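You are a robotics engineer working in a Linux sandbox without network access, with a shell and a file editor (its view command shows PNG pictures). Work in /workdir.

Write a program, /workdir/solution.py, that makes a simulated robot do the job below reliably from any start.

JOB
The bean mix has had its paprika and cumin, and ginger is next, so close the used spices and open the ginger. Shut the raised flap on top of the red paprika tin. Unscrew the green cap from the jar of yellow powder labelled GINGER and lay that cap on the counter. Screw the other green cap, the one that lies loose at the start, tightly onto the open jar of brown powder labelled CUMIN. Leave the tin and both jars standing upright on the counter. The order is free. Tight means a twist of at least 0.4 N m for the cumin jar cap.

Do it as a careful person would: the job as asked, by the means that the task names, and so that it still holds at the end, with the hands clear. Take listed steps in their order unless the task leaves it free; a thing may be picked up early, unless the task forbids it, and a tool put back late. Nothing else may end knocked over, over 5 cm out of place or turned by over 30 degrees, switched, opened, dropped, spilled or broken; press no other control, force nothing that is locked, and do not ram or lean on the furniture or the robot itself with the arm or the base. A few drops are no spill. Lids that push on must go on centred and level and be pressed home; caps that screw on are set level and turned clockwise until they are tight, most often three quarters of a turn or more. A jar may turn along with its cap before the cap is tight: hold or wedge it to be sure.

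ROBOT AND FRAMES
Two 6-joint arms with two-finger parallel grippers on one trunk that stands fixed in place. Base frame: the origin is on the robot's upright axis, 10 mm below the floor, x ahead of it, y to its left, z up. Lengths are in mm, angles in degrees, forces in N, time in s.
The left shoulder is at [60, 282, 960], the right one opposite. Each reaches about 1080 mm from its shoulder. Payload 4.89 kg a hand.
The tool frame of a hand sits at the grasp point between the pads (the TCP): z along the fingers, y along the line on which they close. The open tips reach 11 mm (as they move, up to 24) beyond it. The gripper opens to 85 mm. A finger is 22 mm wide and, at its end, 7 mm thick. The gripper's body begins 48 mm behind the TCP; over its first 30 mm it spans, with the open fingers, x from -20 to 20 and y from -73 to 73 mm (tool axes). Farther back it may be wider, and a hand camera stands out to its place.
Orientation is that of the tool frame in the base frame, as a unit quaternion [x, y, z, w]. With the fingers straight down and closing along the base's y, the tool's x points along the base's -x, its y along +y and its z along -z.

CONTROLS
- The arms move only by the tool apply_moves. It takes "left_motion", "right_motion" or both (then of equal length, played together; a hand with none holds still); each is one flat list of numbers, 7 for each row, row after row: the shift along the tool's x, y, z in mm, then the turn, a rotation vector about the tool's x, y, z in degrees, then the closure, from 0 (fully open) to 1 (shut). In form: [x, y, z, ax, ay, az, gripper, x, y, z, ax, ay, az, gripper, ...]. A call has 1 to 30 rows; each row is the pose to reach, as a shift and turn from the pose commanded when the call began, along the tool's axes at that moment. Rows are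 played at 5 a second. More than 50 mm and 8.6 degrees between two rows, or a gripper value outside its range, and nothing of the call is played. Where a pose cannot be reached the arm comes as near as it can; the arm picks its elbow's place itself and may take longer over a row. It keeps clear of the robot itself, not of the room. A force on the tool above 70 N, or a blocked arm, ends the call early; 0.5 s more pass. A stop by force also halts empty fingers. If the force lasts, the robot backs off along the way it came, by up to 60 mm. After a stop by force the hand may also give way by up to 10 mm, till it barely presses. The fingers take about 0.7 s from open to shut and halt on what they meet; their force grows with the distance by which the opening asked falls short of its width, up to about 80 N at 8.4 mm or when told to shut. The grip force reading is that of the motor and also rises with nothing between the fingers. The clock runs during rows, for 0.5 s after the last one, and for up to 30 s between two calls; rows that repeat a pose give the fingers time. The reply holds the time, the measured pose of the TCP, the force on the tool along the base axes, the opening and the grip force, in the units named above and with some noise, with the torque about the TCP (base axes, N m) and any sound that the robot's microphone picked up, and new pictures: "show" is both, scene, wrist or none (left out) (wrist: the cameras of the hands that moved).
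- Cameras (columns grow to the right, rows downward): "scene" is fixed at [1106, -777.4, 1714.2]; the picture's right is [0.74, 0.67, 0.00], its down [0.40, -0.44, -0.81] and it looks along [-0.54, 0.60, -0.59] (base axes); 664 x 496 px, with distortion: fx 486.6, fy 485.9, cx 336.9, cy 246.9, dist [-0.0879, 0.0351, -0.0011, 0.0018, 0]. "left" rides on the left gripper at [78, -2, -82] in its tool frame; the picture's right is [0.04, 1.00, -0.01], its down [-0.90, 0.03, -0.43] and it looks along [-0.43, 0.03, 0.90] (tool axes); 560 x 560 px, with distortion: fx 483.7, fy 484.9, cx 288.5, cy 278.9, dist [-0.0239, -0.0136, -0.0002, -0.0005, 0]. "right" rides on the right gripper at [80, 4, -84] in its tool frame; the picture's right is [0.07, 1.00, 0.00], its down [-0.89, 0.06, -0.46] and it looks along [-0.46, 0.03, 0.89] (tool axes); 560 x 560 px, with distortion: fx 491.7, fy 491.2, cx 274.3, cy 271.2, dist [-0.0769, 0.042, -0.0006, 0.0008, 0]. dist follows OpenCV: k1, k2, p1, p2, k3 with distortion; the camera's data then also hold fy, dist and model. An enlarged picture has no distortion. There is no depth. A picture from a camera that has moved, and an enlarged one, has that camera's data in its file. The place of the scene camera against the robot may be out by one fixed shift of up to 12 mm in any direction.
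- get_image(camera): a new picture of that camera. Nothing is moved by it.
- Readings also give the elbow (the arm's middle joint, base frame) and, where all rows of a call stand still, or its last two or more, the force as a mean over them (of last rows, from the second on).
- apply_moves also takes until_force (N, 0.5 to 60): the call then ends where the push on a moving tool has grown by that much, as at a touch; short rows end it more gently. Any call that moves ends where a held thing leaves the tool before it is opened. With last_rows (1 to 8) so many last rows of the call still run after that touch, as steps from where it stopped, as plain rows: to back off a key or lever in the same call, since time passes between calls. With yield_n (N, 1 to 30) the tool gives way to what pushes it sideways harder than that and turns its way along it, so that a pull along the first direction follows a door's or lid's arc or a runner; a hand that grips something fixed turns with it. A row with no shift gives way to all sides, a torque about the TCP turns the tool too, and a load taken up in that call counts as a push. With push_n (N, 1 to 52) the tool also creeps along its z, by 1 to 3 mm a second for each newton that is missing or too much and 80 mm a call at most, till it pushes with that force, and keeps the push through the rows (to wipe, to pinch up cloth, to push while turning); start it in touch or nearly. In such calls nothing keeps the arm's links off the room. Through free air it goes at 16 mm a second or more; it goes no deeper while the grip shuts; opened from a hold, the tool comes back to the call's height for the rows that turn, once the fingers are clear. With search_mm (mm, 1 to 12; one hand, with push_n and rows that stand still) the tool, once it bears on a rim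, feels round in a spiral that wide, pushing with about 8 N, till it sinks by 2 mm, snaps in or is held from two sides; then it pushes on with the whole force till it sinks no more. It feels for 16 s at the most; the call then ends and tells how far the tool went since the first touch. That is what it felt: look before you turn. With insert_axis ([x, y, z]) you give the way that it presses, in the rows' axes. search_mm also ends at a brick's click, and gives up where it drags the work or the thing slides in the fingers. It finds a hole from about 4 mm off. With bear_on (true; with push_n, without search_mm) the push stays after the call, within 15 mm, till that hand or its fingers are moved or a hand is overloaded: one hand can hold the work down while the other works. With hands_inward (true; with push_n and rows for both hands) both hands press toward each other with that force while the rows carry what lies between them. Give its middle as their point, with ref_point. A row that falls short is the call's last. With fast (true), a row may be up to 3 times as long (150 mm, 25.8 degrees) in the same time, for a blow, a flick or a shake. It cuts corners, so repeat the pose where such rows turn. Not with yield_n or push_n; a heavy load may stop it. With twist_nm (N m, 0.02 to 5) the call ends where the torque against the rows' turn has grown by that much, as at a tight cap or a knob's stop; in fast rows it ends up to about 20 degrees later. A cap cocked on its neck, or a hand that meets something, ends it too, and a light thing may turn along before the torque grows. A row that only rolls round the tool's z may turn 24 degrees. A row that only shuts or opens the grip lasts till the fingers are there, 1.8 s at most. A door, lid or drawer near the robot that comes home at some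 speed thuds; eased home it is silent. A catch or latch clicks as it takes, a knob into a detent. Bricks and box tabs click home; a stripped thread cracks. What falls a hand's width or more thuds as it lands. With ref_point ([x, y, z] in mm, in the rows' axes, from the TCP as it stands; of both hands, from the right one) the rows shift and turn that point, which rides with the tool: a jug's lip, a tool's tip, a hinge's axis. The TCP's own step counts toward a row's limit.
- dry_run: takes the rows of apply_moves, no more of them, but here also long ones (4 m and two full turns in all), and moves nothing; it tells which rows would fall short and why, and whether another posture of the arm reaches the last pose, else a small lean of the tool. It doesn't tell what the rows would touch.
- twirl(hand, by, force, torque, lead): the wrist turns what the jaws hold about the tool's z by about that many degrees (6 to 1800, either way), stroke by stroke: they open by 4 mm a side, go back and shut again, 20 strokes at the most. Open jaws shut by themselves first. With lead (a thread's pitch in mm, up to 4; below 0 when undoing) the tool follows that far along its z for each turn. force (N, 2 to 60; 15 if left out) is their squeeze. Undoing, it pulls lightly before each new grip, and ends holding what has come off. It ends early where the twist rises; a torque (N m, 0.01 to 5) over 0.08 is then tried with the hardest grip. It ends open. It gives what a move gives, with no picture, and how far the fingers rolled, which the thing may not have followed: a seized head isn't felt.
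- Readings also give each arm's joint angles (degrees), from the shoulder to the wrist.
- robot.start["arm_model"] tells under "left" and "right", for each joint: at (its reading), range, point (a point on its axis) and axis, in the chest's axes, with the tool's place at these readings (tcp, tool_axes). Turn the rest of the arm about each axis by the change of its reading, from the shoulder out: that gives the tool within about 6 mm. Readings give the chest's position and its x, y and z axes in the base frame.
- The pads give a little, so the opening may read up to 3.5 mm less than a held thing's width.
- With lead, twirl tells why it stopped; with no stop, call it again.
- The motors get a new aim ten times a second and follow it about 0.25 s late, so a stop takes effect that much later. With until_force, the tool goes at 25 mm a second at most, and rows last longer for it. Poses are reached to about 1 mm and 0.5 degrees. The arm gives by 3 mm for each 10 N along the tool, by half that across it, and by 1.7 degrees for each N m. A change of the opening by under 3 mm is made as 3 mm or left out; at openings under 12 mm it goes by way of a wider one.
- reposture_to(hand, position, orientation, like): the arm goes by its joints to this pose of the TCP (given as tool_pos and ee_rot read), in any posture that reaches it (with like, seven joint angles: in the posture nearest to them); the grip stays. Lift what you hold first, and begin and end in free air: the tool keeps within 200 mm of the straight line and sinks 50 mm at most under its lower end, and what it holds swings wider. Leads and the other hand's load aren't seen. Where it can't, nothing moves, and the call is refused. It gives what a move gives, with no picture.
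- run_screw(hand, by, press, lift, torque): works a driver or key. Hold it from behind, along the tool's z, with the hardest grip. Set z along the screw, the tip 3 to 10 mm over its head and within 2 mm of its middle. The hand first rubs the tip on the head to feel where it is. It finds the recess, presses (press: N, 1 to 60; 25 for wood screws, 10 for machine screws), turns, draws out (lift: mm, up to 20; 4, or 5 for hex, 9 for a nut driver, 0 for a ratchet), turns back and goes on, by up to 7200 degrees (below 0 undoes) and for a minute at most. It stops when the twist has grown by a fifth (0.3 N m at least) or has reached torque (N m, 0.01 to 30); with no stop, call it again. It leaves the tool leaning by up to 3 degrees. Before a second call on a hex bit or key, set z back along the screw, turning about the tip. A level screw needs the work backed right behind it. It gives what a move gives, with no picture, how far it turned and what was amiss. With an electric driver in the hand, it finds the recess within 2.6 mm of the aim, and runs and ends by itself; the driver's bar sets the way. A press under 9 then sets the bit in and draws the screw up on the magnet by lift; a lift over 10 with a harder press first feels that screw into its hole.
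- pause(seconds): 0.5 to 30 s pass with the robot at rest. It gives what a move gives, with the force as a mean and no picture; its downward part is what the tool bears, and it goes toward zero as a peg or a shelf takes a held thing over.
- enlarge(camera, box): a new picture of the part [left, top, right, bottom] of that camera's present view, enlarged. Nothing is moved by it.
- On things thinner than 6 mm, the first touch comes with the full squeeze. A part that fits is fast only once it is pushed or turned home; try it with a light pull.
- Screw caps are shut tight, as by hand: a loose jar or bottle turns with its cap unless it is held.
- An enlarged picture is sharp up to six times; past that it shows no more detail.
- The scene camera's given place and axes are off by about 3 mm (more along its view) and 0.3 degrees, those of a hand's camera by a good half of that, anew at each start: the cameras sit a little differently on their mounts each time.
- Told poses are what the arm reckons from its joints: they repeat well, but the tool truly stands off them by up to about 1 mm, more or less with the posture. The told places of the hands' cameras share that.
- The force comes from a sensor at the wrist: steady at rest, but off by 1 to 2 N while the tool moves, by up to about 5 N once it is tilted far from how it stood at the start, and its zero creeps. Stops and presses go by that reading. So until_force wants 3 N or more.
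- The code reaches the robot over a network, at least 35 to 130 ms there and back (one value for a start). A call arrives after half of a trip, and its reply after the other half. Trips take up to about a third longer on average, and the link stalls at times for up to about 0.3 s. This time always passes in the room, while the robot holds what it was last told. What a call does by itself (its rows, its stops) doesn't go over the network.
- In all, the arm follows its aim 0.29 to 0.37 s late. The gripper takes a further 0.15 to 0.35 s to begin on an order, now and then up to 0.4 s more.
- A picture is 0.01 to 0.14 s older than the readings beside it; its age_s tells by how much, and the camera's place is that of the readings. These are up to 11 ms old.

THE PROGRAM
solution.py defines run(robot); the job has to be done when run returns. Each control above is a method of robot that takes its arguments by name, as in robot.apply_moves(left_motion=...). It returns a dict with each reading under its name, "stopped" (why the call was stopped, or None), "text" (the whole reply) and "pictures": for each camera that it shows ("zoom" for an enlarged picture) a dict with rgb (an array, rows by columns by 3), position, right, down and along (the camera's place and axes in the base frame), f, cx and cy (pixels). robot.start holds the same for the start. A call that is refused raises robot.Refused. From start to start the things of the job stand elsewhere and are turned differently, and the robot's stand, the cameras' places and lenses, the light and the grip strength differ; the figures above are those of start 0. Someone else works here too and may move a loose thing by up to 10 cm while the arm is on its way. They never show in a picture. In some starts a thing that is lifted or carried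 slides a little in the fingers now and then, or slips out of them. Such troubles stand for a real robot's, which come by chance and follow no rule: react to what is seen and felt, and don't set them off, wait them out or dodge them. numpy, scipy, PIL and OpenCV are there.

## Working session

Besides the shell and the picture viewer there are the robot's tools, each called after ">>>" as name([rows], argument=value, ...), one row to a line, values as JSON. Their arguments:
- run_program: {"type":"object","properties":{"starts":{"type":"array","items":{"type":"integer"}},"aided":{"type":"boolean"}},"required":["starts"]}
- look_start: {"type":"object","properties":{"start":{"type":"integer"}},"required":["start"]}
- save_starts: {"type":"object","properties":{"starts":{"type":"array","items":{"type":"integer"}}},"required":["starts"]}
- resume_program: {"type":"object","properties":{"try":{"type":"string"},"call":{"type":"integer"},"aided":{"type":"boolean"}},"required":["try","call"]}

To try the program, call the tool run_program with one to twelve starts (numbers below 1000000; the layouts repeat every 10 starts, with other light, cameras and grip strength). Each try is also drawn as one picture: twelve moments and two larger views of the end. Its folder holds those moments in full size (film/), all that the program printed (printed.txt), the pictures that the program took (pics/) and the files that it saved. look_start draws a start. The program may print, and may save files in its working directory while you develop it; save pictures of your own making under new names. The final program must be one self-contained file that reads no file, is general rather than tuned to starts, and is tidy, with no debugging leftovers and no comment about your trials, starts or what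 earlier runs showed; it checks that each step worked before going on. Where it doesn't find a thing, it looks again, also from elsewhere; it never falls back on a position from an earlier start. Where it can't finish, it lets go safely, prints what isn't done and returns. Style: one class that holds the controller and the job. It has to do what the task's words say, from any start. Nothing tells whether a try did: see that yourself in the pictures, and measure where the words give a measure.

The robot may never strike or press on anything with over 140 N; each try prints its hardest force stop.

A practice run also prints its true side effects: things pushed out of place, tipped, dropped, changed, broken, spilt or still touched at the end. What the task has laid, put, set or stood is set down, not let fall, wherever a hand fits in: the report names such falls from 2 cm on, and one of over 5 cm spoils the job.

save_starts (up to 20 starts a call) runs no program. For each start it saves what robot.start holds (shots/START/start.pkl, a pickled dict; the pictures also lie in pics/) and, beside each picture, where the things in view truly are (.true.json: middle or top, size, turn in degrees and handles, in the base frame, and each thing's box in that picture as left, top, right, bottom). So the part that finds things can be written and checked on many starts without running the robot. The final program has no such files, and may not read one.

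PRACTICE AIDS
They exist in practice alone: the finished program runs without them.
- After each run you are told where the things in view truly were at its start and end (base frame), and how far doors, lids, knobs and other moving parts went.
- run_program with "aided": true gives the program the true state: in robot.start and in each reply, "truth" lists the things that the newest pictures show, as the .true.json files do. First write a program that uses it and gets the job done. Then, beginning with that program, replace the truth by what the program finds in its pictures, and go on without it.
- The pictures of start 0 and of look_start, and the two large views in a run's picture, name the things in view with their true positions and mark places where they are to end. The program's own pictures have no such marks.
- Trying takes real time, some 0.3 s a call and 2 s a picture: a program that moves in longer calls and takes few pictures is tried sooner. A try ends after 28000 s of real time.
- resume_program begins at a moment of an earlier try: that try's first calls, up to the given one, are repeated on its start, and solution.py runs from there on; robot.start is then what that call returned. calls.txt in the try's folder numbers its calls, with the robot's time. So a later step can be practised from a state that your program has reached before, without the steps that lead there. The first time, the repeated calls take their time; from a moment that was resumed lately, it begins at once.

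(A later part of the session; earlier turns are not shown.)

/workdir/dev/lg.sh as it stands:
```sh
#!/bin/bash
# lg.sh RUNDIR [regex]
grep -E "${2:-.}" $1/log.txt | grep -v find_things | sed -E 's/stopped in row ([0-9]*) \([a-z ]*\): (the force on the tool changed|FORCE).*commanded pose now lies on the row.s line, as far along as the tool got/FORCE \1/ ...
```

```bash
cd /workdir && dev/lg.sh runs/010_start32 . 200 | head -230
```

```text
SURVEY 33 40.8 counter 901.6 edge 705 0.070 {'cap': 'cap' 'cumin': 'sifter' 'tin': 'tin' 'ginger': 'cap'} real 51
 34   56.3 fold_flap/jaws r [479.4 -399.6 1260.8] F [0.8 0.6 0.3] Tz 0.02 w 24.2 q6 -28.6 
 35   60.3 fold_flap/travel/swing r [834.4 -272.6 1084.7] F [-0.1 0.2 0.4] Tz 0.01 w 24.2 q6 -49.5 
      fit fold_flap/confirm tin [36] at [ 844.1 -281.5  987.7  502.2] shift [ 0.1 -0.2  0.6] scale 0.991 ev [0.82 0.47 0.38]
 37   63.7 fold_flap/reach_in/glide r [837.4 -277.0 1029.4] F [0.9 0.4 -0.3] Tz 0.02 w 24.2 q6 -49.8 
 38   65.2 fold_flap/jaws r [837.5 -276.4 1028.8] F [0.5 0.2 -0.1] Tz 0.02 w 2.3 q6 -49.6 
 39   68.3 fold_flap r [824.7 -266.0 1023.5] F [2.4 0.8 -1.2] Tz -0.09 w 2.3 q6 -47.6 
 40   69.9 fold_flap/jaws r [824.7 -265.9 1023.5] F [2.3 0.6 -1.0] Tz -0.07 w 14.0 q6 -47.6 
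 41   72.0 fold_flap/back_off/glide r [801.5 -246.9 1070.2] F [2.5 1.0 -1.4] Tz -0.12 w 14.0 q6 -45.8 
 42   73.6 press_flap/jaws r [801.6 -247.0 1070.2] F [2.3 1.2 -1.5] Tz -0.12 w 0.0 q6 -45.8 
 43   79.2 press_flap/travel/swing r [827.9 -264.4 1086.2] F [0.3 0.3 -0.2] Tz 0.0 w 0.0 q6 97.9 
 44   81.0 press_flap/travel/swing r [833.8 -268.1 1093.0] F [-0.2 -0.2 -0.2] Tz -0.01 w 0.0 q6 128.8 
      fit press_flap/confirm tin [45] at [ 843.2 -281.4  987.8  501.3] shift [-0.9 -0.1  0.7] scale 0.991 ev [0.82 0.38 0.17]
 46   84.0 press_flap/reach_in/glide r [836.2 -264.1 1043.9] F [-0.1 0.2 0.6] Tz 0.01 w 0.0 q6 129.1 
 47   87.1 press_flap r [826.3 -256.9 1023.2] F [0.2 0.3 0.2] Tz 0.01 w 0.0 q6 129.6 
 48   88.1 press_flap/glide r [826.4 -256.8 1026.5] F [-0.1 0.1 0.1] Tz 0.01 w 0.0 q6 129.7 
 49   89.2 press_flap/glide r [837.5 -265.1 1027.1] F [-0.4 0.3 0.3] Tz -0.02 w 0.0 q6 129.0 
 50   93.7 press_flap/touch_down r [837.9 -265.3 1015.5] F [-0.2 0.7 2.6] Tz -0.01 w 0.0 q6 129.1 heard: click | FORCE 19
 51   95.8 withdraw/back_off/glide r [835.3 -268.8 1063.9] F [0.2 0.2 0.0] Tz -0.01 w 0.0 q6 128.8 
 52  101.4 withdraw/travel/swing r [503.5 -396.8 1253.4] F [0.3 0.6 -0.1] Tz 0.0 w 0.0 q6 -14.1 
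 53  102.6 withdraw/travel/swing r [480.3 -400.2 1259.5] F [0.8 0.2 -0.2] Tz 0.02 w 0.0 q6 -28.1 
 54  104.5 withdraw/jaws r [480.0 -400.1 1259.8] F [0.2 0.6 -0.4] Tz 0.01 w 85.0 q6 -28.4 
 55  105.7 withdraw/travel/swing l [480.2 399.9 1260.4] F [-1.1 0.4 0.4] Tz -0.01 w 85.0 q6 -28.3 
 56  106.8 withdraw/jaws l [480.2 399.8 1260.3] F [-1.3 0.0 0.2] Tz -0.01 w 85.0 q6 -28.3 
SURVEY 89 144.2 counter 901.7 edge 705 0.070 {'tin': 'tin' 'cap': 'cap' 'cumin': 'sifter' 'ginger': 'cap'} real 53
PLAN cumin right (10.0 50.0 -1) [868.8 -29.3 901.7] -28.0 -> [798.8  40.7 901.7] -21.0 10 True real 2
 90  161.6 hold_jar/jaws r [479.6 -400.3 1260.3] F [0.5 0.9 -0.2] Tz -0.01 w 70.6 q6 -28.2 
 91  162.8 hold_jar/travel/travel/swing r [480.1 -399.5 1260.3] F [0.3 0.1 -0.1] Tz 0.01 w 70.6 q6 -28.4 
 92  166.6 hold_jar/travel r [570.0 -299.8 1200.3] F [3.4 2.6 -0.3] Tz -0.15 w 70.6 q6 -5.8 
 93  172.9 hold_jar/travel/swing r [838.1 -166.5 1207.2] F [4.2 2.3 -1.4] Tz -0.35 w 70.6 q6 11.0 
 94  175.8 hold_jar/travel/swing r [788.3 13.0 967.9] F [4.9 1.9 -2.4] Tz -0.44 w 70.6 q6 19.7 
      fit hold_jar/confirm sifter [95] at [ 869.2  -30.1 1002.7 1260.7] shift [ 0.4 -0.7  0.4] scale 1.005 ev [0.9 0.45 0.27]
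 96  180.5 hold_jar/reach_in/glide r [862.9 -25.8 952.8] F [4.7 1.4 -2.6] Tz -0.37 w 70.6 q6 15.7 
 97  182.0 hold_jar/grasp/jaws r [862.8 -25.7 952.9] F [4.6 1.2 -2.4] Tz -0.34 w 51.1 q6 15.7 
 98  184.3 hold_jar/grasp/jaws r [862.8 -25.6 952.9] F [4.5 1.4 -2.1] Tz -0.36 w 45.2 q6 15.6 
 99  185.6 hold_jar/glide r [862.6 -26.5 960.6] F [5.3 1.5 -3.9] Tz -0.42 w 45.2 q6 15.6 
100  188.4 hold_jar r [793.0 43.4 961.2] F [4.8 1.7 -3.2] Tz -0.36 w 45.2 q6 15.2 
101  190.9 hold_jar/touch_down r [793.0 43.3 953.1] F [4.7 2.0 -1.5] Tz -0.38 w 45.2 q6 15.2 FORCE 9
102  192.7 hold_jar/jaws r [793.0 43.3 953.2] F [4.9 2.2 -2.6] Tz -0.41 w 58.1 q6 15.2 
103  193.7 hold_jar/glide r [792.9 43.3 953.0] F [4.8 1.7 -2.3] Tz -0.34 w 58.1 q6 16.0 
104  196.0 hold_jar/grasp/jaws r [792.9 43.4 952.7] F [4.7 1.9 -2.4] Tz -0.35 w 45.2 q6 16.0 
      fit hold_jar/confirm sifter [105] at [ 800.3   40.5 1002.2 1684.1] shift [ 1.5 -0.2 -0.1] scale 1.004 ev [0.97 0.49 0.3]
106  198.4 sight/jaws l [479.8 400.3 1260.1] F [-0.6 0.2 0.9] Tz -0.01 w 62.4 q6 -28.2 
107  205.3 sight/hover/travel/swing l [395.2 592.2 1466.1] F [-0.7 0.9 1.3] Tz -0.02 w 62.4 q6 -74.7 
108  210.8 sight/hover/travel/swing l [806.5 215.1 1144.9] F [-0.5 0.8 0.9] Tz 0.0 w 62.4 q6 -35.7 
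109  213.0 sight/hover/travel/swing l [798.8 40.9 1040.7] F [-0.8 0.7 0.8] Tz -0.01 w 62.4 q6 -27.2 
110  214.1 sight/roll l [798.8 41.2 1041.0] F [-0.2 1.1 1.2] Tz 0.02 w 62.4 q6 -47.1 left hand out of reach approached as far as the arm can: row 2 (row 2: the arm would meet the other arm; short by 0
112  215.6 sight/roll l [798.8 41.2 1041.0] F [-0.7 0.7 0.9] Tz -0.01 w 62.4 q6 -18.2 left hand out of reach approached as far as the arm can: row 3 (row 3: the arm would meet the other arm; short by 
114  216.8 sight/roll l [798.8 41.2 1040.9] F [-0.7 0.7 0.5] Tz 0.0 w 62.4 q6 -18.3 left hand out of reach approached as far as the arm can: row 1 (row 1: the arm would meet the other arm; short by 0.
      fit sight/confirm sifter [111 113 115] at [ 800.2   40.8 1002.3 1139.6] shift [ 1.4  0.1 -0. ] scale 1.001 ev [0.93 0.4 0.21]
116  218.3 pick_cap/jaws l [798.8 41.2 1040.9] F [-0.8 0.7 1.0] Tz 0.0 w 62.4 q6 -18.3 
117  223.2 pick_cap/travel/swing l [822.7 153.1 971.9] F [-0.3 0.5 0.3] Tz -0.01 w 62.4 q6 -110.1 
      fit pick_cap/confirm cap [118] at [823.  154.2 918.9 992.2] shift [-0.4  1.1  1.8] scale 0.991 ev [0.72 0.43 0.0]
119  226.2 pick_cap/reach_in/glide l [823.4 153.3 925.5] F [-0.1 0.7 1.6] Tz 0.0 w 62.4 q6 -110.2 
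120  228.2 pick_cap/touch_down l [823.5 153.6 921.1] F [-0.8 0.9 1.2] Tz -0.02 w 62.4 q6 -110.2 FORCE 6
121  229.1 pick_cap/glide l [822.8 154.0 927.3] F [-0.3 0.5 0.3] Tz -0.01 w 62.4 q6 -110.3 
122  230.7 pick_cap/grasp/jaws l [822.7 154.0 927.5] F [-0.1 0.7 -0.1] Tz -0.03 w 51.1 q6 -110.3 
123  232.8 pick_cap/grasp/jaws l [822.7 154.0 927.6] F [0.0 0.8 0.2] Tz -0.02 w 45.6 q6 -110.3 
124  234.7 pick_cap/back_off/glide l [822.3 154.3 973.6] F [-0.2 0.1 0.6] Tz -0.02 w 45.6 q6 -110.4 
125  238.3 hover/travel/swing l [799.9 40.2 1039.8] F [-0.9 0.5 1.3] Tz -0.02 w 45.6 q6 -132.3 
126  239.4 seat_cap/glide l [800.5 41.4 1034.7] F [-1.0 -0.2 1.2] Tz 0.02 w 45.6 q6 -132.3 
127  243.3 seat_cap/touch_down l [800.6 41.4 1019.2] F [-1.0 0.9 0.6] Tz 0.02 w 45.6 q6 -132.4 FORCE 16
128  244.8 tighten/regrip/jaws l [800.6 41.3 1019.2] F [-0.8 0.7 0.4] Tz 0.03 w 57.7 q6 -132.4 
129  246.0 tighten/regrip/roll l [800.7 41.4 1019.2] F [-0.7 0.5 1.4] Tz 0.01 w 57.7 q6 -109.5 left hand out of reach approached as far as the arm can: row 2 (row 2: the arm would meet the other arm; 
130  246.9 tighten/regrip/glide l [800.7 41.4 1019.1] F [-0.4 0.3 1.7] Tz 0.0 w 57.7 q6 -109.7 
131  249.2 tighten/regrip/grasp/jaws l [800.5 41.6 1019.3] F [-0.8 0.8 1.6] Tz 0.02 w 46.0 q6 -109.6 
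132  251.6 tighten/roll l [800.1 40.2 1018.7] F [1.7 2.7 0.9] Tz 0.0 w 46.0 q6 -175.4 left hand out of reach approached as far as the arm can: row 8 (row 8: joint 6 at its end (1 is at the shoulder); 
133  254.7 tighten/roll l [800.1 40.3 1019.1] F [0.7 3.9 1.0] Tz -0.02 w 46.0 q6 -140.1 
134  256.3 tighten/regrip/jaws l [799.6 39.4 1018.9] F [-0.7 0.6 0.8] Tz 0.01 w 57.7 q6 -140.0 
135  257.4 tighten/regrip/roll l [799.5 39.5 1018.9] F [-0.5 1.1 0.4] Tz 0.0 w 57.7 q6 -111.0 left hand out of reach approached as far as the arm can: row 2 (row 2: the arm would meet the other arm; s
136  258.3 tighten/regrip/glide l [800.5 40.6 1019.1] F [-0.7 0.6 1.0] Tz 0.0 w 57.7 q6 -111.4 
137  260.7 tighten/regrip/grasp/jaws l [800.1 41.2 1019.1] F [-1.7 1.0 3.1] Tz -0.01 w 45.6 q6 -111.4 
138  263.4 tighten/roll l [800.6 40.8 1018.8] F [-2.0 2.5 3.8] Tz -0.02 w 45.6 q6 -140.0 
139  264.9 tighten/regrip/jaws l [800.6 40.8 1018.5] F [-0.1 1.0 1.0] Tz -0.01 w 57.7 q6 -140.0 
140  266.1 tighten/regrip/roll l [800.6 40.9 1018.6] F [-0.6 0.3 1.2] Tz 0.0 w 57.7 q6 -109.6 left hand out of reach approached as far as the arm can: row 2 (row 2: the arm would meet the other arm; s
141  267.0 tighten/regrip/glide l [800.6 40.9 1018.5] F [-0.5 0.6 1.4] Tz -0.01 w 57.7 q6 -109.8 
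142  269.1 tighten/regrip/grasp/jaws l [800.6 41.1 1018.8] F [-3.5 1.7 1.7] Tz 0.01 w 46.0 q6 -109.8 
143  272.1 tighten/roll l [800.3 41.3 1018.5] F [-0.5 1.5 0.0] Tz -0.03 w 46.0 q6 -139.8 
144  273.4 tighten l [800.4 41.2 1018.4] F [0.3 0.9 0.4] Tz -0.02 w 46.0 q6 -140.9 
145  274.8 tighten l [800.4 41.2 1018.5] F [0.0 1.8 0.5] Tz 0.02 w 46.0 q6 -142.4 
146  276.1 tighten l [800.5 41.3 1018.4] F [-1.9 1.4 2.8] Tz -0.02 w 46.0 q6 -143.5 
147  277.5 tighten l [800.7 41.1 1018.4] F [-1.8 1.5 1.1] Tz -0.02 w 46.0 q6 -144.5 
148  278.8 tighten l [800.8 41.1 1018.4] F [-2.0 2.0 1.5] Tz 0.01 w 46.0 q6 -146.0 
149  280.1 tighten l [800.5 41.2 1018.2] F [-0.4 1.3 1.3] Tz 0.02 w 46.0 q6 -147.0 
150  281.5 tighten l [800.6 41.0 1018.2] F [-1.3 0.7 1.0] Tz 0.02 w 46.0 q6 -147.9 
151  282.9 tighten l [800.5 40.9 1018.1] F [-1.1 0.9 0.8] Tz -0.01 w 46.0 q6 -149.5 
152  284.2 tighten l [800.9 40.9 1018.1] F [-1.9 1.7 1.3] Tz 0.0 w 46.0 q6 -150.5 
153  285.5 tighten l [800.4 41.2 1018.1] F [-1.9 0.7 1.7] Tz 0.0 w 46.0 q6 -151.9 
154  286.9 tighten l [800.5 41.1 1018.1] F [-1.0 1.6 2.2] Tz -0.01 w 46.0 q6 -153.0 
155  288.3 tighten l [800.6 40.9 1018.1] F [-1.7 0.5 1.7] Tz 0.0 w 46.0 q6 -154.0 
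156  289.6 tighten l [800.5 40.8 1018.1] F [-1.0 1.3 0.6] Tz 0.01 w 46.0 q6 -155.6 
157  290.9 tighten l [800.3 41.2 1018.1] F [-1.4 1.6 0.8] Tz 0.0 w 46.0 q6 -156.6 
158  292.2 tighten l [800.5 41.1 1018.0] F [-0.7 1.5 0.9] Tz 0.03 w 46.0 q6 -157.7 
159  293.6 tighten l [800.6 41.1 1018.1] F [-0.4 1.9 0.4] Tz 0.0 w 46.0 q6 -159.3 
160  294.9 tighten l [800.6 40.8 1018.0] F [-1.1 1.8 1.1] Tz 0.01 w 46.0 q6 -160.2 
161  296.4 tighten l [800.4 41.1 1018.0] F [-1.6 2.0 2.7] Tz 0.01 w 46.0 q6 -161.2 
162  297.7 tighten l [800.5 41.1 1018.0] F [-1.1 1.5 0.4] Tz -0.02 w 46.0 q6 -162.8 
163  299.1 tighten l [800.6 40.8 1018.0] F [-1.0 0.5 0.5] Tz 0.0 w 46.0 q6 -163.8 
PRINT close_cumin: the cap did not get tight
164  300.6 withdraw/jaws l [800.7 40.7 1018.3] F [-0.6 0.4 0.6] Tz -0.01 w 62.0 q6 -163.9 
165  301.9 withdraw/back_off/glide l [800.3 40.9 1039.9] F [-0.2 0.9 0.3] Tz -0.02 w 62.0 q6 -163.9 
166  307.5 withdraw/travel/swing l [513.8 390.9 1263.0] F [-0.4 1.1 1.0] Tz -0.02 w 62.0 q6 -38.7 
167  308.7 withdraw/travel/swing l [480.3 400.3 1259.6] F [0.3 0.4 1.5] Tz -0.01 w 62.0 q6 -28.5 
168  310.2 withdraw/jaws l [480.2 400.2 1259.9] F [0.3 0.4 1.1] Tz -0.01 w 84.6 q6 -28.6 
169  311.9 withdraw/jaws r [793.0 43.3 952.8] F [5.0 2.4 -1.9] Tz -0.45 w 61.2 q6 15.9 
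170  314.9 withdraw/back_off/glide r [714.3 73.1 967.6] F [4.7 1.8 -3.0] Tz -0.37 w 61.2 q6 19.9 
171  319.7 withdraw/travel/travel/swing r [569.9 -299.6 1198.9] F [3.3 2.7 -0.5] Tz -0.16 w 61.2 q6 -5.6 
172  323.4 withdraw/travel r [480.6 -400.5 1259.8] F [0.1 0.7 -0.3] Tz 0.0 w 61.2 q6 -28.3 
173  324.7 withdraw/travel/swing r [479.7 -399.3 1259.9] F [-0.2 0.5 -0.2] Tz 0.01 w 61.2 q6 -28.8 
174  326.4 withdraw/jaws r [479.8 -399.3 1260.0] F [0.0 0.5 -0.2] Tz 0.01 w 85.0 q6 -28.8 
SURVEY 207 363.9 counter 901.7 edge 705 0.070 {'tin': 'tin' 'cumin': 'cap' 'ginger': 'cap'} real 57
PLAN cumin right (10.0 50.0 -1) [800.1  41.2 901.7] -21.0 -> [800.1  41.2 901.7] -21.0 1 True real 6
208  384.5 hold_jar/jaws r [481.1 -398.8 1259.8] F [0.0 0.6 -0.1] Tz 0.0 w 69.8 q6 -28.0 
209  385.8 hold_jar/travel/travel/swing r [479.7 -399.4 1259.9] F [0.0 0.8 -0.2] Tz 0.0 w 69.8 q6 -28.2 
210  389.6 hold_jar/travel r [570.2 -299.6 1199.8] F [3.3 2.6 -0.4] Tz -0.14 w 69.8 q6 -5.9 
211  394.4 hold_jar/travel/swing r [715.8 72.8 966.4] F [4.6 2.2 -2.8] Tz -0.39 w 69.8 q6 19.1 
      fit hold_jar/confirm cap [212] at [ 799.2   40.6 1007.7 1468.8] shift [-0.9 -0.5  0.3] scale 0.989 ev [0.47 0.35 0.0]
PRINT close_cumin: the cumin is not as expected
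213  396.0 withdraw/travel/swing l [479.8 399.4 1259.9] F [-0.3 0.6 1.3] Tz -0.02 w 84.6 q6 -28.4 
214  397.1 withdraw/jaws l [479.8 399.4 1259.9] F [-0.1 0.3 1.2] Tz -0.01 w 84.6 q6 -28.4 
215  402.1 withdraw/travel/travel/swing r [569.4 -299.5 1200.3] F [3.2 3.0 -0.6] Tz -0.19 w 69.8 q6 -6.0 
216  405.8 withdraw/travel r [480.5 -400.4 1259.8] F [0.4 1.1 -0.1] Tz -0.01 w 69.8 q6 -28.5 
217  407.1 withdraw/travel/swing r [479.7 -399.4 1259.7] F [0.6 0.5 -0.2] Tz 0.01 w 69.8 q6 -28.4 
218  408.7 withdraw/jaws r [479.7 -399.3 1259.8] F [0.8 0.6 -0.3] Tz 0.01 w 85.0 q6 -28.2 
SURVEY 251 446.0 counter 901.8 edge 705 0.070 {'tin': 'tin' 'cumin': 'cap' 'ginger': 'cap'} real 53
PLAN cumin right (10.0 50.0 -1) [800.3  41.1 901.8] -21.0 -> [800.3  41.1 901.8] -21.0 1 True real 4
252  465.9 hold_jar/jaws r [480.6 -399.6 1260.3] F [0.4 0.2 0.2] Tz 0.0 w 69.8 q6 -28.1 
253  467.1 hold_jar/travel/travel/swing r [480.0 -400.4 1260.2] F [0.2 0.8 -0.3] Tz 0.0 w 69.8 q6 -29.1 
PRINT close_cumin: it found no way there; nothing moved
254  468.5 withdraw/travel/swing l [479.6 400.0 1260.7] F [-0.4 0.6 1.2] Tz -0.03 w 84.6 q6 -28.4 
255  469.6 withdraw/jaws l [479.6 400.0 1260.7] F [-0.2 0.5 1.1] Tz -0.02 w 84.6 q6 -28.4 
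256  470.9 withdraw/travel/swing r [480.4 -399.8 1259.3] F [0.6 0.9 -0.3] Tz 0.0 w 69.8 q6 -28.0 
257  472.5 withdraw/jaws r [479.6 -399.2 1259.2] F [0.7 0.9 -0.2] Tz 0.0 w 85.0 q6 -28.0 
SURVEY 290 509.4 counter 901.9 edge 705 0.070 {'tin': 'tin' 'cumin': 'cap' 'ginger': 'cap'} real 53
PLAN cumin right (10.0 50.0 -1) [800.2  41.2 901.9] -21.0 -> [800.2  41.2 901.9] -21.0 1 True real 3
291  527.5 hold_jar/jaws r [480.4 -399.7 1259.9] F [0.9 1.0 -0.2] Tz -0.01 w 69.8 q6 -28.8 
292  528.7 hold_jar/travel/travel/swing r [480.1 -400.6 1260.1] F [0.7 1.1 -0.1] Tz -0.01 w 69.8 q6 -28.4 
293  532.6 hold_jar/travel r [569.8 -299.9 1200.0] F [3.1 2.4 -0.3] Tz -0.13 w 69.8 q6 -6.1 
294  537.4 hold_jar/travel/swing r [715.8 74.1 968.9] F [3.8 2.3 -2.6] Tz -0.37 w 69.8 q6 19.5 
      fit hold_jar/confirm cap [295] at [ 800.    40.8 1007.5  541.8] shift [-0.2 -0.3  0.2] scale 0.990 ev [0.49 0.36 0.0]
PRINT close_cumin: the cumin is not as expected
296  539.0 withdraw/travel/swing l [479.9 400.2 1259.8] F [-0.4 -0.6 0.2] Tz 0.0 w 84.6 q6 -28.7 
297  540.1 withdraw/jaws l [479.9 400.3 1259.8] F [-0.5 -0.7 0.4] Tz 0.0 w 84.6 q6 -28.7 
298  545.0 withdraw/travel/travel/swing r [570.0 -299.2 1199.9] F [2.9 3.1 -0.5] Tz -0.23 w 69.8 q6 -6.1 
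299  548.8 withdraw/travel r [481.0 -400.4 1260.0] F [0.8 0.7 -0.1] Tz 0.0 w 69.8 q6 -28.3 
300  550.0 withdraw/travel/swing r [479.8 -399.3 1259.9] F [0.4 0.7 0.1] Tz 0.0 w 69.8 q6 -28.7 
301  551.6 withdraw/jaws r [479.8 -399.4 1260.0] F [0.4 0.5 -0.4] Tz 0.0 w 85.0 q6 -28.7 
SURVEY 334 587.7 counter 901.4 edge 706 0.070 {'tin': 'tin' 'cumin': 'cap' 'ginger': 'cap'} real 47
PLAN cumin right (10.0 50.0 -1) [800.3  41.2 901.4] -21.0 -> [800.3  41.2 901.4] -21.0 1 True real 4
335  607.0 hold_jar/jaws r [479.8 -400.1 1259.9] F [0.3 1.0 0.0] Tz 0.0 w 69.8 q6 -28.6 
336  608.2 hold_jar/travel/travel/swing r [479.9 -400.1 1259.9] F [0.4 1.1 -0.1] Tz -0.01 w 69.8 q6 -28.1 
PRINT close_cumin: it found no way there; nothing moved
337  609.5 withdraw/travel/swing r [479.9 -400.1 1259.9] F [-0.2 0.9 -0.3] Tz -0.01 w 69.8 q6 -28.6 
338  611.1 withdraw/jaws r [479.8 -400.1 1259.9] F [-0.3 0.9 -0.3] Tz -0.01 w 85.0 q6 -28.6 
339  612.3 withdraw/travel/swing l [479.5 399.9 1259.6] F [-1.0 -0.1 1.0] Tz 0.0 w 84.6 q6 -28.5 
340  613.4 withdraw/jaws l [479.5 399.9 1259.6] F [-0.9 -0.1 1.1] Tz 0.01 w 84.6 q6 -28.5 
SURVEY 373 652.2 counter 902.2 edge 705 0.070 {'tin': 'tin' 'cumin': 'cap' 'ginger': 'cap'} real 51
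PLAN ginger left (10.0 50.0 -1) [727.4 -73.8 902.2] -7.0 -> [727.4 -73.8 902.2] -7.0 1 True real 4
374  671.2 hold_jar/jaws l [480.4 399.7 1260.0] F [0.0 0.1 0.6] Tz -0.03 w 69.8 q6 -28.7 
375  672.5 hold_jar/travel/travel/swing l [479.5 400.3 1260.2] F [-0.5 0.0 1.3] Tz -0.02 w 69.8 q6 -28.7 
376  676.3 hold_jar/travel l [570.3 300.2 1199.6] F [-0.1 -2.0 0.9] Tz 0.27 w 69.8 q6 -6.0 
377  680.5 hold_jar/travel/swing l [636.4 -63.5 968.5] F [0.2 -2.2 0.0] Tz 0.29 w 69.8 q6 6.0 
      fit hold_jar/confirm cap [378] at [ 727.7  -73.9 1007.2 1434.7] shift [ 0.3 -0.1  0.8] scale 0.997 ev [0.49 0.36 0.0]
PRINT open_ginger: the ginger is not as expected
379  682.0 withdraw/travel/swing r [479.5 -399.6 1259.5] F [0.2 0.9 -0.3] Tz -0.02 w 85.0 q6 -28.1 
380  683.1 withdraw/jaws r [479.5 -399.6 1259.5] F [0.4 1.1 -0.2] Tz -0.02 w 85.0 q6 -28.1 
381  687.4 withdraw/travel/travel/swing l [568.7 301.1 1198.2] F [0.0 -0.6 1.0] Tz 0.06 w 69.8 q6 -5.3 
382  691.1 withdraw/travel l [481.1 400.1 1260.1] F [-0.5 0.0 1.0] Tz -0.02 w 69.8 q6 -28.2 
383  692.4 withdraw/travel/swing l [479.3 399.7 1259.7] F [-1.2 0.6 0.5] Tz -0.01 w 69.8 q6 -28.8 
384  694.1 withdraw/jaws l [479.3 399.7 1259.7] F [-1.4 0.8 0.9] Tz -0.02 w 84.6 q6 -28.8 
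SURVEY 417 731.1 counter 901.6 edge 705 0.070 {'tin': 'tin' 'cumin': 'cap' 'ginger': 'cap'} real 47
PLAN ginger left (10.0 50.0 -1) [727.6 -73.7 901.6] -14.0 -> [727.6 -73.7 901.6] -14.0 1 True real 3
418  747.3 hold_jar/jaws l [480.1 399.7 1260.0] F [0.0 -0.2 0.8] Tz -0.04 w 69.8 q6 -28.2 
419  748.5 hold_jar/travel/travel/swing l [480.6 400.2 1259.7] F [-0.5 -0.4 1.3] Tz -0.03 w 69.8 q6 -28.5 
420  752.3 hold_jar/travel l [569.9 299.4 1199.5] F [-0.5 -1.4 1.5] Tz 0.18 w 69.8 q6 -5.8 
421  756.6 hold_jar/travel/swing l [639.5 -50.3 966.4] F [0.0 -1.7 0.5] Tz 0.22 w 69.8 q6 3.7 
      fit hold_jar/confirm cap [422] at [ 728.   -73.9 1006.8 1975.2] shift [ 0.4 -0.3  1.1] scale 0.995 ev [0.46 0.35 0.0]
PRINT open_ginger: the ginger is not as expected
423  758.2 withdraw/travel/swing r [480.1 -400.5 1260.6] F [0.2 1.2 -0.6] Tz -0.02 w 85.0 q6 -28.5 
424  759.4 withdraw/jaws r [480.2 -400.5 1260.6] F [0.4 1.3 -0.5] Tz -0.02 w 85.0 q6 -28.5 
425  763.6 withdraw/travel/travel/swing l [570.1 300.8 1199.1] F [-0.7 -1.8 -0.1] Tz 0.26 w 69.8 q6 -5.9 
426  767.3 withdraw/travel l [480.2 400.4 1260.1] F [-0.4 -0.7 0.8] Tz 0.02 w 69.8 q6 -28.7 
427  768.5 withdraw/travel/swing l [479.4 399.3 1260.0] F [-0.7 -0.5 0.7] Tz 0.04 w 69.8 q6 -28.3 
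428  770.1 withdraw/jaws l [479.4 399.3 1260.0] F [-0.5 -0.5 0.6] Tz 0.03 w 84.6 q6 -28.3 
SURVEY 461 811.0 counter 901.5 edge 705 0.070 {'tin': 'tin' 'cumin': 'cap' 'ginger': 'cap'} real 54
PLAN ginger left (10.0 50.0 -1) [727.7 -73.8 901.5] -28.0 -> [727.7 -73.8 901.5] -28.0 1 True real 3
462  828.2 hold_jar/jaws l [480.4 400.0 1259.8] F [-0.6 0.2 1.6] Tz -0.03 w 69.8 q6 -28.9 
463  829.4 hold_jar/travel/travel/swing l [480.3 400.0 1260.7] F [-0.4 -0.4 0.5] Tz -0.01 w 69.8 q6 -28.1 
464  833.2 hold_jar/travel l [570.4 300.2 1199.6] F [-0.4 -1.8 1.2] Tz 0.25 w 69.8 q6 -6.1 
465  837.2 hold_jar/travel/swing l [646.7 -32.4 968.7] F [-1.1 -0.9 0.8] Tz 0.13 w 69.8 q6 -0.2 
      fit hold_jar/confirm cap [466] at [ 727.3  -73.5 1006.6 1722.1] shift [-0.5  0.3  0.9] scale 0.992 ev [0.46 0.35 0.0]
PRINT open_ginger: the ginger is not as expected
467  838.7 withdraw/travel/swing r [479.6 -399.9 1259.6] F [0.2 0.7 -0.1] Tz 0.0 w 85.0 q6 -28.3 
468  839.8 withdraw/jaws r [479.6 -399.9 1259.6] F [0.4 0.9 -0.1] Tz -0.01 w 85.0 q6 -28.3 
469  843.8 withdraw/travel/travel/swing l [571.3 301.5 1198.2] F [-0.5 -2.4 0.7] Tz 0.33 w 69.8 q6 -6.1 
470  847.5 withdraw/travel l [480.3 399.9 1259.6] F [-0.6 0.0 1.5] Tz -0.01 w 69.8 q6 -28.2 
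471  848.8 withdraw/travel/swing l [480.4 399.9 1259.9] F [-0.5 0.4 1.3] Tz -0.03 w 69.8 q6 -28.6 
472  850.3 withdraw/jaws l [480.4 399.9 1259.8] F [-0.2 0.5 1.3] Tz -0.05 w 84.6 q6 -28.6 
SURVEY 505 886.2 counter 902.1 edge 705 0.070 {'tin': 'tin' 'cumin': 'cap' 'ginger': 'cap'} real 46
PLAN ginger left (10.0 50.0 -1) [727.6 -73.8 902.1] 0.0 -> [727.6 -73.8 902.1] 0.0 1 True real 3
506  903.7 hold_jar/jaws l [480.4 400.0 1259.4] F [-1.6 0.4 0.3] Tz -0.02 w 69.8 q6 -28.5 
507  905.0 hold_jar/travel/travel/swing l [480.2 399.9 1260.4] F [-1.5 0.2 0.6] Tz -0.02 w 69.8 q6 -28.0 
508  908.7 hold_jar/travel l [570.1 299.6 1200.1] F [-0.1 -1.9 0.8] Tz 0.26 w 69.8 q6 -6.1 
509  913.2 hold_jar/travel/swing l [636.1 -73.7 968.2] F [-0.4 -1.7 -0.7] Tz 0.25 w 69.8 q6 9.2 
      fit hold_jar/confirm cap [510] at [ 728.9  -74.4 1006.8 2211.1] shift [ 1.3 -0.6  0.7] scale 0.996 ev [0.52 0.37 0.0]
511  917.8 hold_jar/reach_in/glide l [721.5 -73.5 953.7] F [-0.4 -1.9 0.1] Tz 0.23 w 69.8 q6 7.8 
512  919.3 hold_jar/grasp/jaws l [721.4 -73.6 953.6] F [-0.3 -1.7 0.7] Tz 0.21 w 50.7 q6 7.8 
513  921.6 hold_jar/grasp/jaws l [721.4 -73.6 953.6] F [-0.4 -1.7 0.9] Tz 0.21 w 45.2 q6 7.8 
      fit hold_jar/confirm cap [514] at [ 727.7  -74.1 1007.3 2588.4] shift [ 0.1 -0.3  1.2] scale 0.997 ev [0.83 0.63 0.0]
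515  923.4 sight/jaws r [480.5 -399.9 1259.6] F [-0.5 1.4 -0.1] Tz -0.03 w 62.0 q6 -28.2 
516  927.9 sight/hover/travel/swing r [726.1 -73.4 1039.8] F [-0.8 -0.1 0.1] Tz 0.01 w 62.0 q6 -27.8 
517  929.6 sight/roll r [725.9 -73.3 1040.1] F [-0.8 0.4 -0.3] Tz -0.02 w 62.0 q6 -120.3 
519  931.9 sight/roll r [725.7 -73.2 1040.5] F [-0.3 0.1 0.3] Tz 0.0 w 62.0 q6 0.3 
521  934.0 sight/roll r [726.0 -73.5 1040.4] F [-0.1 0.0 -0.1] Tz -0.01 w 62.0 q6 119.8 
      fit sight/confirm cap [518 520 522] at [ 727.5  -73.8 1007.4 2039.9] shift [-0.1  0.   1.3] scale 1.000 ev [0.85 0.59 0.0]
523  936.6 unscrew/reach_in/glide r [726.8 -74.0 1016.3] F [-0.4 0.5 0.6] Tz 0.02 w 62.0 q6 119.6 
524  938.2 unscrew/regrip/jaws r [726.8 -74.0 1016.3] F [-0.2 0.4 0.2] Tz 0.01 w 57.3 q6 119.6 
525  939.5 unscrew/regrip/roll r [727.3 -73.4 1016.1] F [-0.5 0.9 -0.4] Tz 0.01 w 57.3 q6 160.1 
526  940.4 unscrew/regrip/glide r [727.2 -73.8 1016.5] F [-0.7 0.4 0.1] Tz 0.0 w 57.3 q6 160.2 
527  942.5 unscrew/regrip/grasp/jaws r [727.3 -74.1 1016.8] F [-0.4 0.0 0.0] Tz 0.0 w 46.0 q6 160.2 
528  944.9 unscrew/roll r [727.3 -74.2 1017.1] F [0.0 0.1 -0.1] Tz -0.02 w 46.0 q6 130.4 
529  949.6 unscrew/roll r [727.4 -73.8 1019.8] F [-0.7 -0.1 0.1] Tz -0.01 w 46.0 q6 -160.0 
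530  950.5 unscrew/glide r [727.4 -73.8 1019.8] F [-0.5 0.0 0.1] Tz -0.01 w 46.0 q6 -159.9 
531  952.0 unscrew/regrip/jaws r [727.4 -73.8 1019.8] F [-0.2 0.2 0.0] Tz -0.01 w 57.7 q6 -159.9 
532  956.1 unscrew/regrip/roll r [727.5 -73.9 1019.8] F [-0.8 0.0 0.0] Tz -0.01 w 57.7 q6 160.0 
533  957.1 unscrew/regrip/glide r [727.5 -74.1 1019.9] F [-0.7 0.1 0.1] Tz -0.01 w 57.7 q6 159.9 
534  959.6 unscrew/regrip/grasp/jaws r [727.5 -74.1 1020.1] F [-0.6 0.0 0.5] Tz -0.01 w 46.0 q6 159.9 
535  961.9 unscrew/roll r [727.5 -74.1 1020.1] F [-0.4 0.8 -0.4] Tz 0.0 w 46.0 q6 130.1 
536  966.7 unscrew/roll r [727.7 -74.0 1023.0] F [-1.0 0.3 -0.2] Tz -0.01 w 46.0 q6 -160.0 
537  969.4 unscrew/glide r [727.5 -74.0 1037.4] F [-0.4 0.4 0.0] Tz -0.02 w 46.0 q6 -159.9 
```

View /workdir/runs/010_start32/film.png

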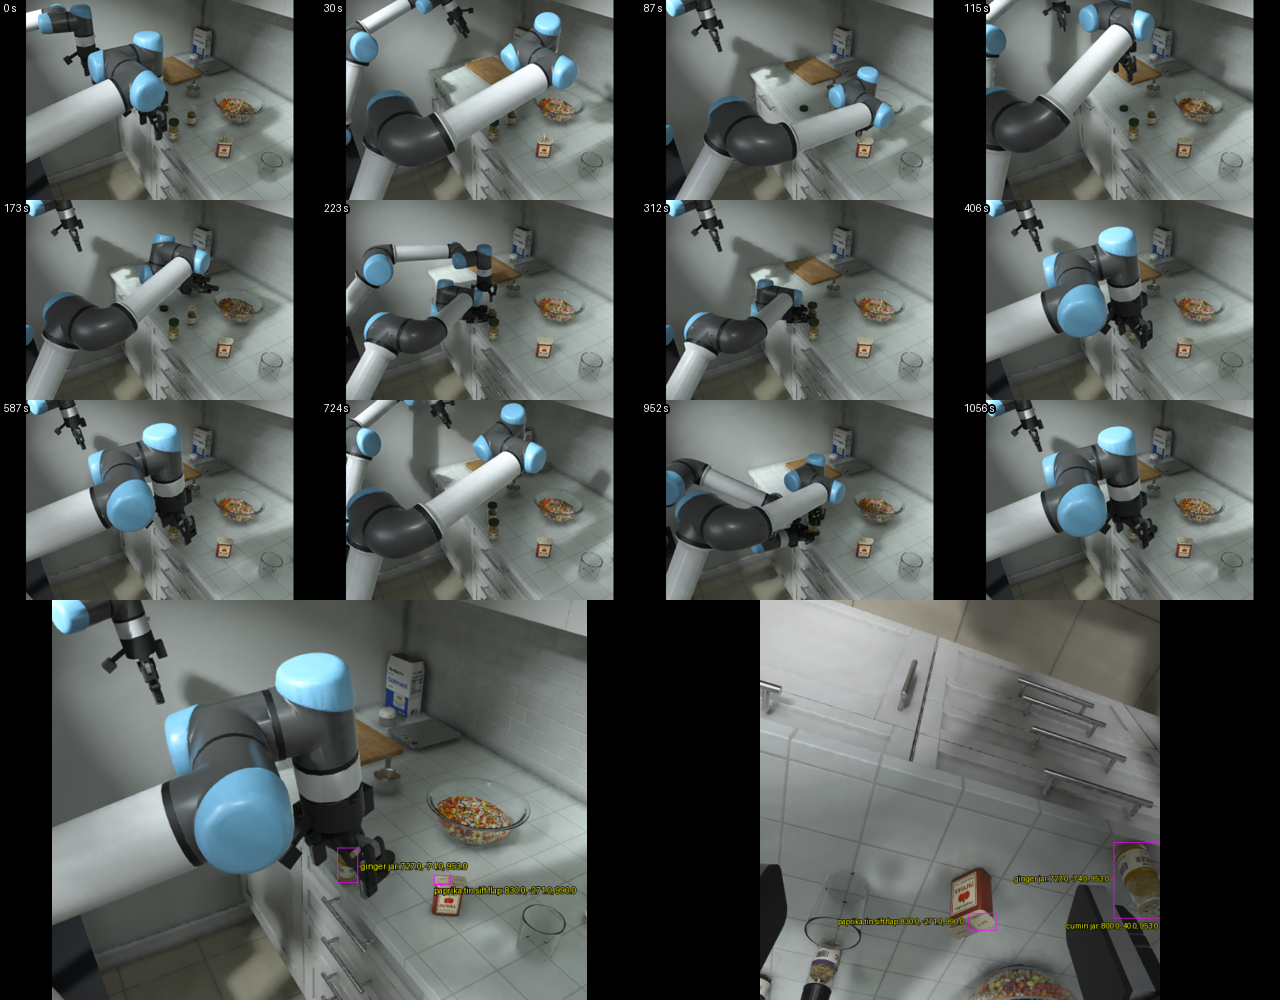

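```bash
cd /workdir && grep -E "other arm|at its end" runs/010_start32/log.txt | cut -c1-420 | head -8; echo; dev/lg.sh runs/010_start33 "PLAN|PRINT|SURVEY|reach |fit.*confirm" 400; grep -B6 -A8 "fell short" runs/010_start33/log.txt | cut -c1-420 | head -60
```

```text
110  214.1 close_cumin/sight/roll l [798.8, 41.2, 1041.0] F [-0.2, 1.1, 1.2] Tz 0.02 w 62.4 q6 -47.1 left hand out of reach, approached as far as the arm can: row 2 (row 2: the arm would meet the other arm; short by 0.0 mm and 17.0 degrees)
112  215.6 close_cumin/sight/roll l [798.8, 41.2, 1041.0] F [-0.7, 0.7, 0.9] Tz -0.01 w 62.4 q6 -18.2 left hand out of reach, approached as far as the arm can: row 3 (row 3: the arm would meet the other arm; short by 0.0 mm and 18.0 degrees)
114  216.8 close_cumin/sight/roll l [798.8, 41.2, 1040.9] F [-0.7, 0.7, 0.5] Tz 0.0 w 62.4 q6 -18.3 left hand out of reach, approached as far as the arm can: row 1 (row 1: the arm would meet the other arm; short by 0.0 mm and 20.0 degrees)
129  246.0 close_cumin/tighten/regrip/roll l [800.7, 41.4, 1019.2] F [-0.7, 0.5, 1.4] Tz 0.01 w 57.7 q6 -109.5 left hand out of reach, approached as far as the arm can: row 2 (row 2: the arm would meet the other arm; short by 0.0 mm and 17.0 degrees)
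132  251.6 close_cumin/tighten/roll l [800.1, 40.2, 1018.7] F [1.7, 2.7, 0.9] Tz 0.0 w 46.0 q6 -175.4 left hand out of reach, approached as far as the arm can: row 8 (row 8: joint 6 at its end (1 is at the shoulder); short by 2.0 mm and 11.0 degrees)
135  257.4 close_cumin/tighten/regrip/roll l [799.5, 39.5, 1018.9] F [-0.5, 1.1, 0.4] Tz 0.0 w 57.7 q6 -111.0 left hand out of reach, approached as far as the arm can: row 2 (row 2: the arm would meet the other arm; short by 0.0 mm and 10.0 degrees)
140  266.1 close_cumin/tighten/regrip/roll l [800.6, 40.9, 1018.6] F [-0.6, 0.3, 1.2] Tz 0.0 w 57.7 q6 -109.6 left hand out of reach, approached as far as the arm can: row 2 (row 2: the arm would meet the other arm; short by 0.0 mm and 8.0 degrees)

SURVEY 33 35.3 counter 894.0 edge 755 0.054 {'ginger': 'cap' 'cap': 'cap' 'tin': 'tin' 'cumin': 'sifter'} real 55
      fit fold_flap/confirm tin [36] at [ 879.7 -290.4  981.6   55.7] shift [-0.7 -0.   1.7] scale 0.966 ev [0.84 0.3 0.54]
      fit press_flap/confirm tin [44] at [ 881.4 -290.8  981.6   56.6] shift [ 1.1 -0.4  1.8] scale 0.967 ev [0.65 0.32 0.17]
SURVEY 88 132.2 counter 893.8 edge 755 0.054 {'tin': 'tin' 'cap': 'cap' 'ginger': 'cap' 'cumin': 'sifter'} real 51
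PLAN cumin right (10.0 50.0 -1) [780.  -51.3 893.8] -28.0 -> [800.   18.7 893.8] -28.0 8 True real 2
      fit hold_jar/confirm sifter [93] at [ 779.4  -51.   994.4 1515.9] shift [-0.6  0.3  0.6] scale 1.001 ev [0.87 0.49 0.24]
      fit hold_jar/confirm sifter [103] at [ 802.1   18.2  994.  1569.7] shift [ 2.1 -0.6  0.2] scale 1.001 ev [0.92 0.47 0.3]
      fit sight/confirm sifter [107 109 111] at [ 800.9   18.3  993.3 2171.4] shift [ 0.9 -0.4 -0.4] scale 1.001 ev [0.96 0.53 0.38]
PRINT close_cumin: an arm fell short
PRINT withdraw: an arm fell short
SURVEY 153 245.8 counter 893.8 edge 755 0.054 {'tin': 'tin' 'cap': 'cap' 'ginger': 'cap' 'cumin': 'sifter'} real 49
PLAN cumin right (10.0 50.0 -1) [800.7  18.2 893.8] 14.0 -> [800.7  18.2 893.8] 14.0 1 True real 2
      fit hold_jar/confirm sifter [158] at [ 802.    18.6  994.5 1157.9] shift [1.3 0.3 0.4] scale 1.005 ev [0.97 0.31 0.2]
      fit hold_jar/confirm sifter [162] at [ 802.9   18.3  993.9 2055.2] shift [ 2.2  0.1 -0.2] scale 1.004 ev [0.96 0.39 0.28]
      fit sight/confirm sifter [166 168 170] at [ 800.7   18.6  994.4 1571.5] shift [0.  0.4 0.3] scale 1.004 ev [0.96 0.51 0.21]
      fit pick_cap/confirm cap [173] at [ 867.7  149.3  910.8 1245.8] shift [-1.4  0.1  1.3] scale 0.997 ev [0.94 0.61 0.0]
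      fit confirm cap [196] at [ 802.2   19.1  997.6 1509.7] shift [1.5 0.5 0.3] scale 1.005 ev [0.83 0.58 0.0]
SURVEY 237 400.2 counter 893.7 edge 755 0.054 {'tin': 'tin' 'ginger': 'cap' 'cumin': 'cap'} real 60
PLAN ginger left (10.0 50.0 -1) [ 866.8 -120.6  893.7] 0.0 -> [ 836.8 -120.6  893.7] 0.0 4 True real 3
      fit hold_jar/confirm cap [242] at [ 868.2 -120.1  998.2 1927.7] shift [1.5 0.6 0.4] scale 0.993 ev [0.62 0.39 0.0]
      fit hold_jar/confirm cap [252] at [ 837.8 -120.8  999.  1516.6] shift [ 1.  -0.2  1.2] scale 0.995 ev [0.98 0.71 0.0]
      fit sight/confirm cap [256 258 260] at [ 837.2 -121.6  999.7 1404.8] shift [ 0.5 -1.   1.9] scale 0.996 ev [0.86 0.59 0.0]
SURVEY 323 572.0 counter 894.1 edge 755 0.054 {'tin': 'tin' 'cap': 'cap' 'cumin': 'cap' 'ginger': 'sifter'} real 50
PRINT All done.
106  184.5 close_cumin/sight/roll l [800.0, 18.7, 1032.3] F [-0.2, 0.1, -0.1] Tz 0.01 w 62.3 q6 -132.9 left hand out of reach, approached as far as the arm can: row 2 (row 2: the arm would meet the other arm; short by 0.0 mm and 13.0 degrees)
108  185.4 close_cumin/sight/roll l [800.0, 18.7, 1032.3] F [0.1, -0.1, 0.0] Tz 0.01 w 62.3 q6 -133.0 left hand out of reach, approached as far as the arm can: row 1 (row 1: the arm would meet the other arm; short by 0.0 mm and 19.0 degrees)
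110  186.3 close_cumin/sight/roll l [800.0, 18.7, 1032.3] F [-0.1, -0.2, 0.1] Tz 0.01 w 62.3 q6 -133.0 left hand out of reach, approached as far as the arm can: row 1 (row 1: the arm would meet the other arm; short by 0.0 mm and 19.0 degrees)
      fit close_cumin/sight/confirm sifter [107, 109, 111] at [ 800.9   18.3  993.3 2171.4] shift [ 0.9 -0.4 -0.4] scale 1.001 ev [0.96, 0.53, 0.38]
112  187.7 close_cumin/pick_cap/jaws l [800.0, 18.7, 1032.3] F [-0.2, 0.0, -0.2] Tz 0.0 w 62.3 q6 -133.0 
113  189.2 close_cumin/pick_cap/travel/swing l [800.0, 18.7, 1032.3] F [-0.1, -0.1, -0.4] Tz 0.01 w 62.3 q6 -132.5 left hand out of reach, approached as far as the arm can: row 1 (row 1: the arm would meet the other arm; short by 6.0 mm and 6.0 degrees)
PRINT close_cumin: an arm fell short
114  190.2 withdraw/travel/swing l [800.0, 18.7, 1032.3] F [-0.1, 0.0, -0.3] Tz 0.01 w 62.3 q6 -132.5 left hand out of reach, approached as far as the arm can: row 1 (row 1: the arm would meet the other arm; short by 27.0 mm and 5.0 degrees)
PRINT withdraw: an arm fell short
115  191.6 withdraw/jaws r [794.4, 22.4, 945.3] F [4.6, 3.0, 0.6] Tz -0.75 w 60.5 q6 20.5 
116  194.5 withdraw/back_off/glide r [719.3, 61.7, 960.6] F [4.9, 2.0, 0.0] Tz -0.66 w 60.5 q6 26.8 
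117  199.2 withdraw/travel/travel/swing r [568.9, -300.0, 1198.7] F [2.7, 1.6, -2.2] Tz -0.23 w 60.5 q6 -6.0 
118  202.8 withdraw/travel r [480.8, -399.9, 1259.2] F [0.8, 1.2, 0.4] Tz -0.05 w 60.5 q6 -28.7 
119  204.0 withdraw/travel/swing r [479.7, -400.1, 1260.7] F [1.4, 0.6, 0.0] Tz -0.03 w 60.5 q6 -28.1 
120  205.6 withdraw/jaws r [479.8, -400.2, 1260.6] F [1.5, 0.2, 0.0] Tz -0.03 w 85.0 q6 -28.1 
      fit survey/survey/find_things tin [122, 123, 125] at [ 880.7 -290.7  980.6  598.1] shift [ 0.7 -2.7  1.8] scale 0.970 ev [0.91, 0.29, 0.01]
      fit survey/survey/find_things cap [122, 123, 125] at [869.1 149.3 909.5 455.1] shift [1.1 1.3 0.2] scale 0.994 ev [0.98, 0.5, 0.0]
```

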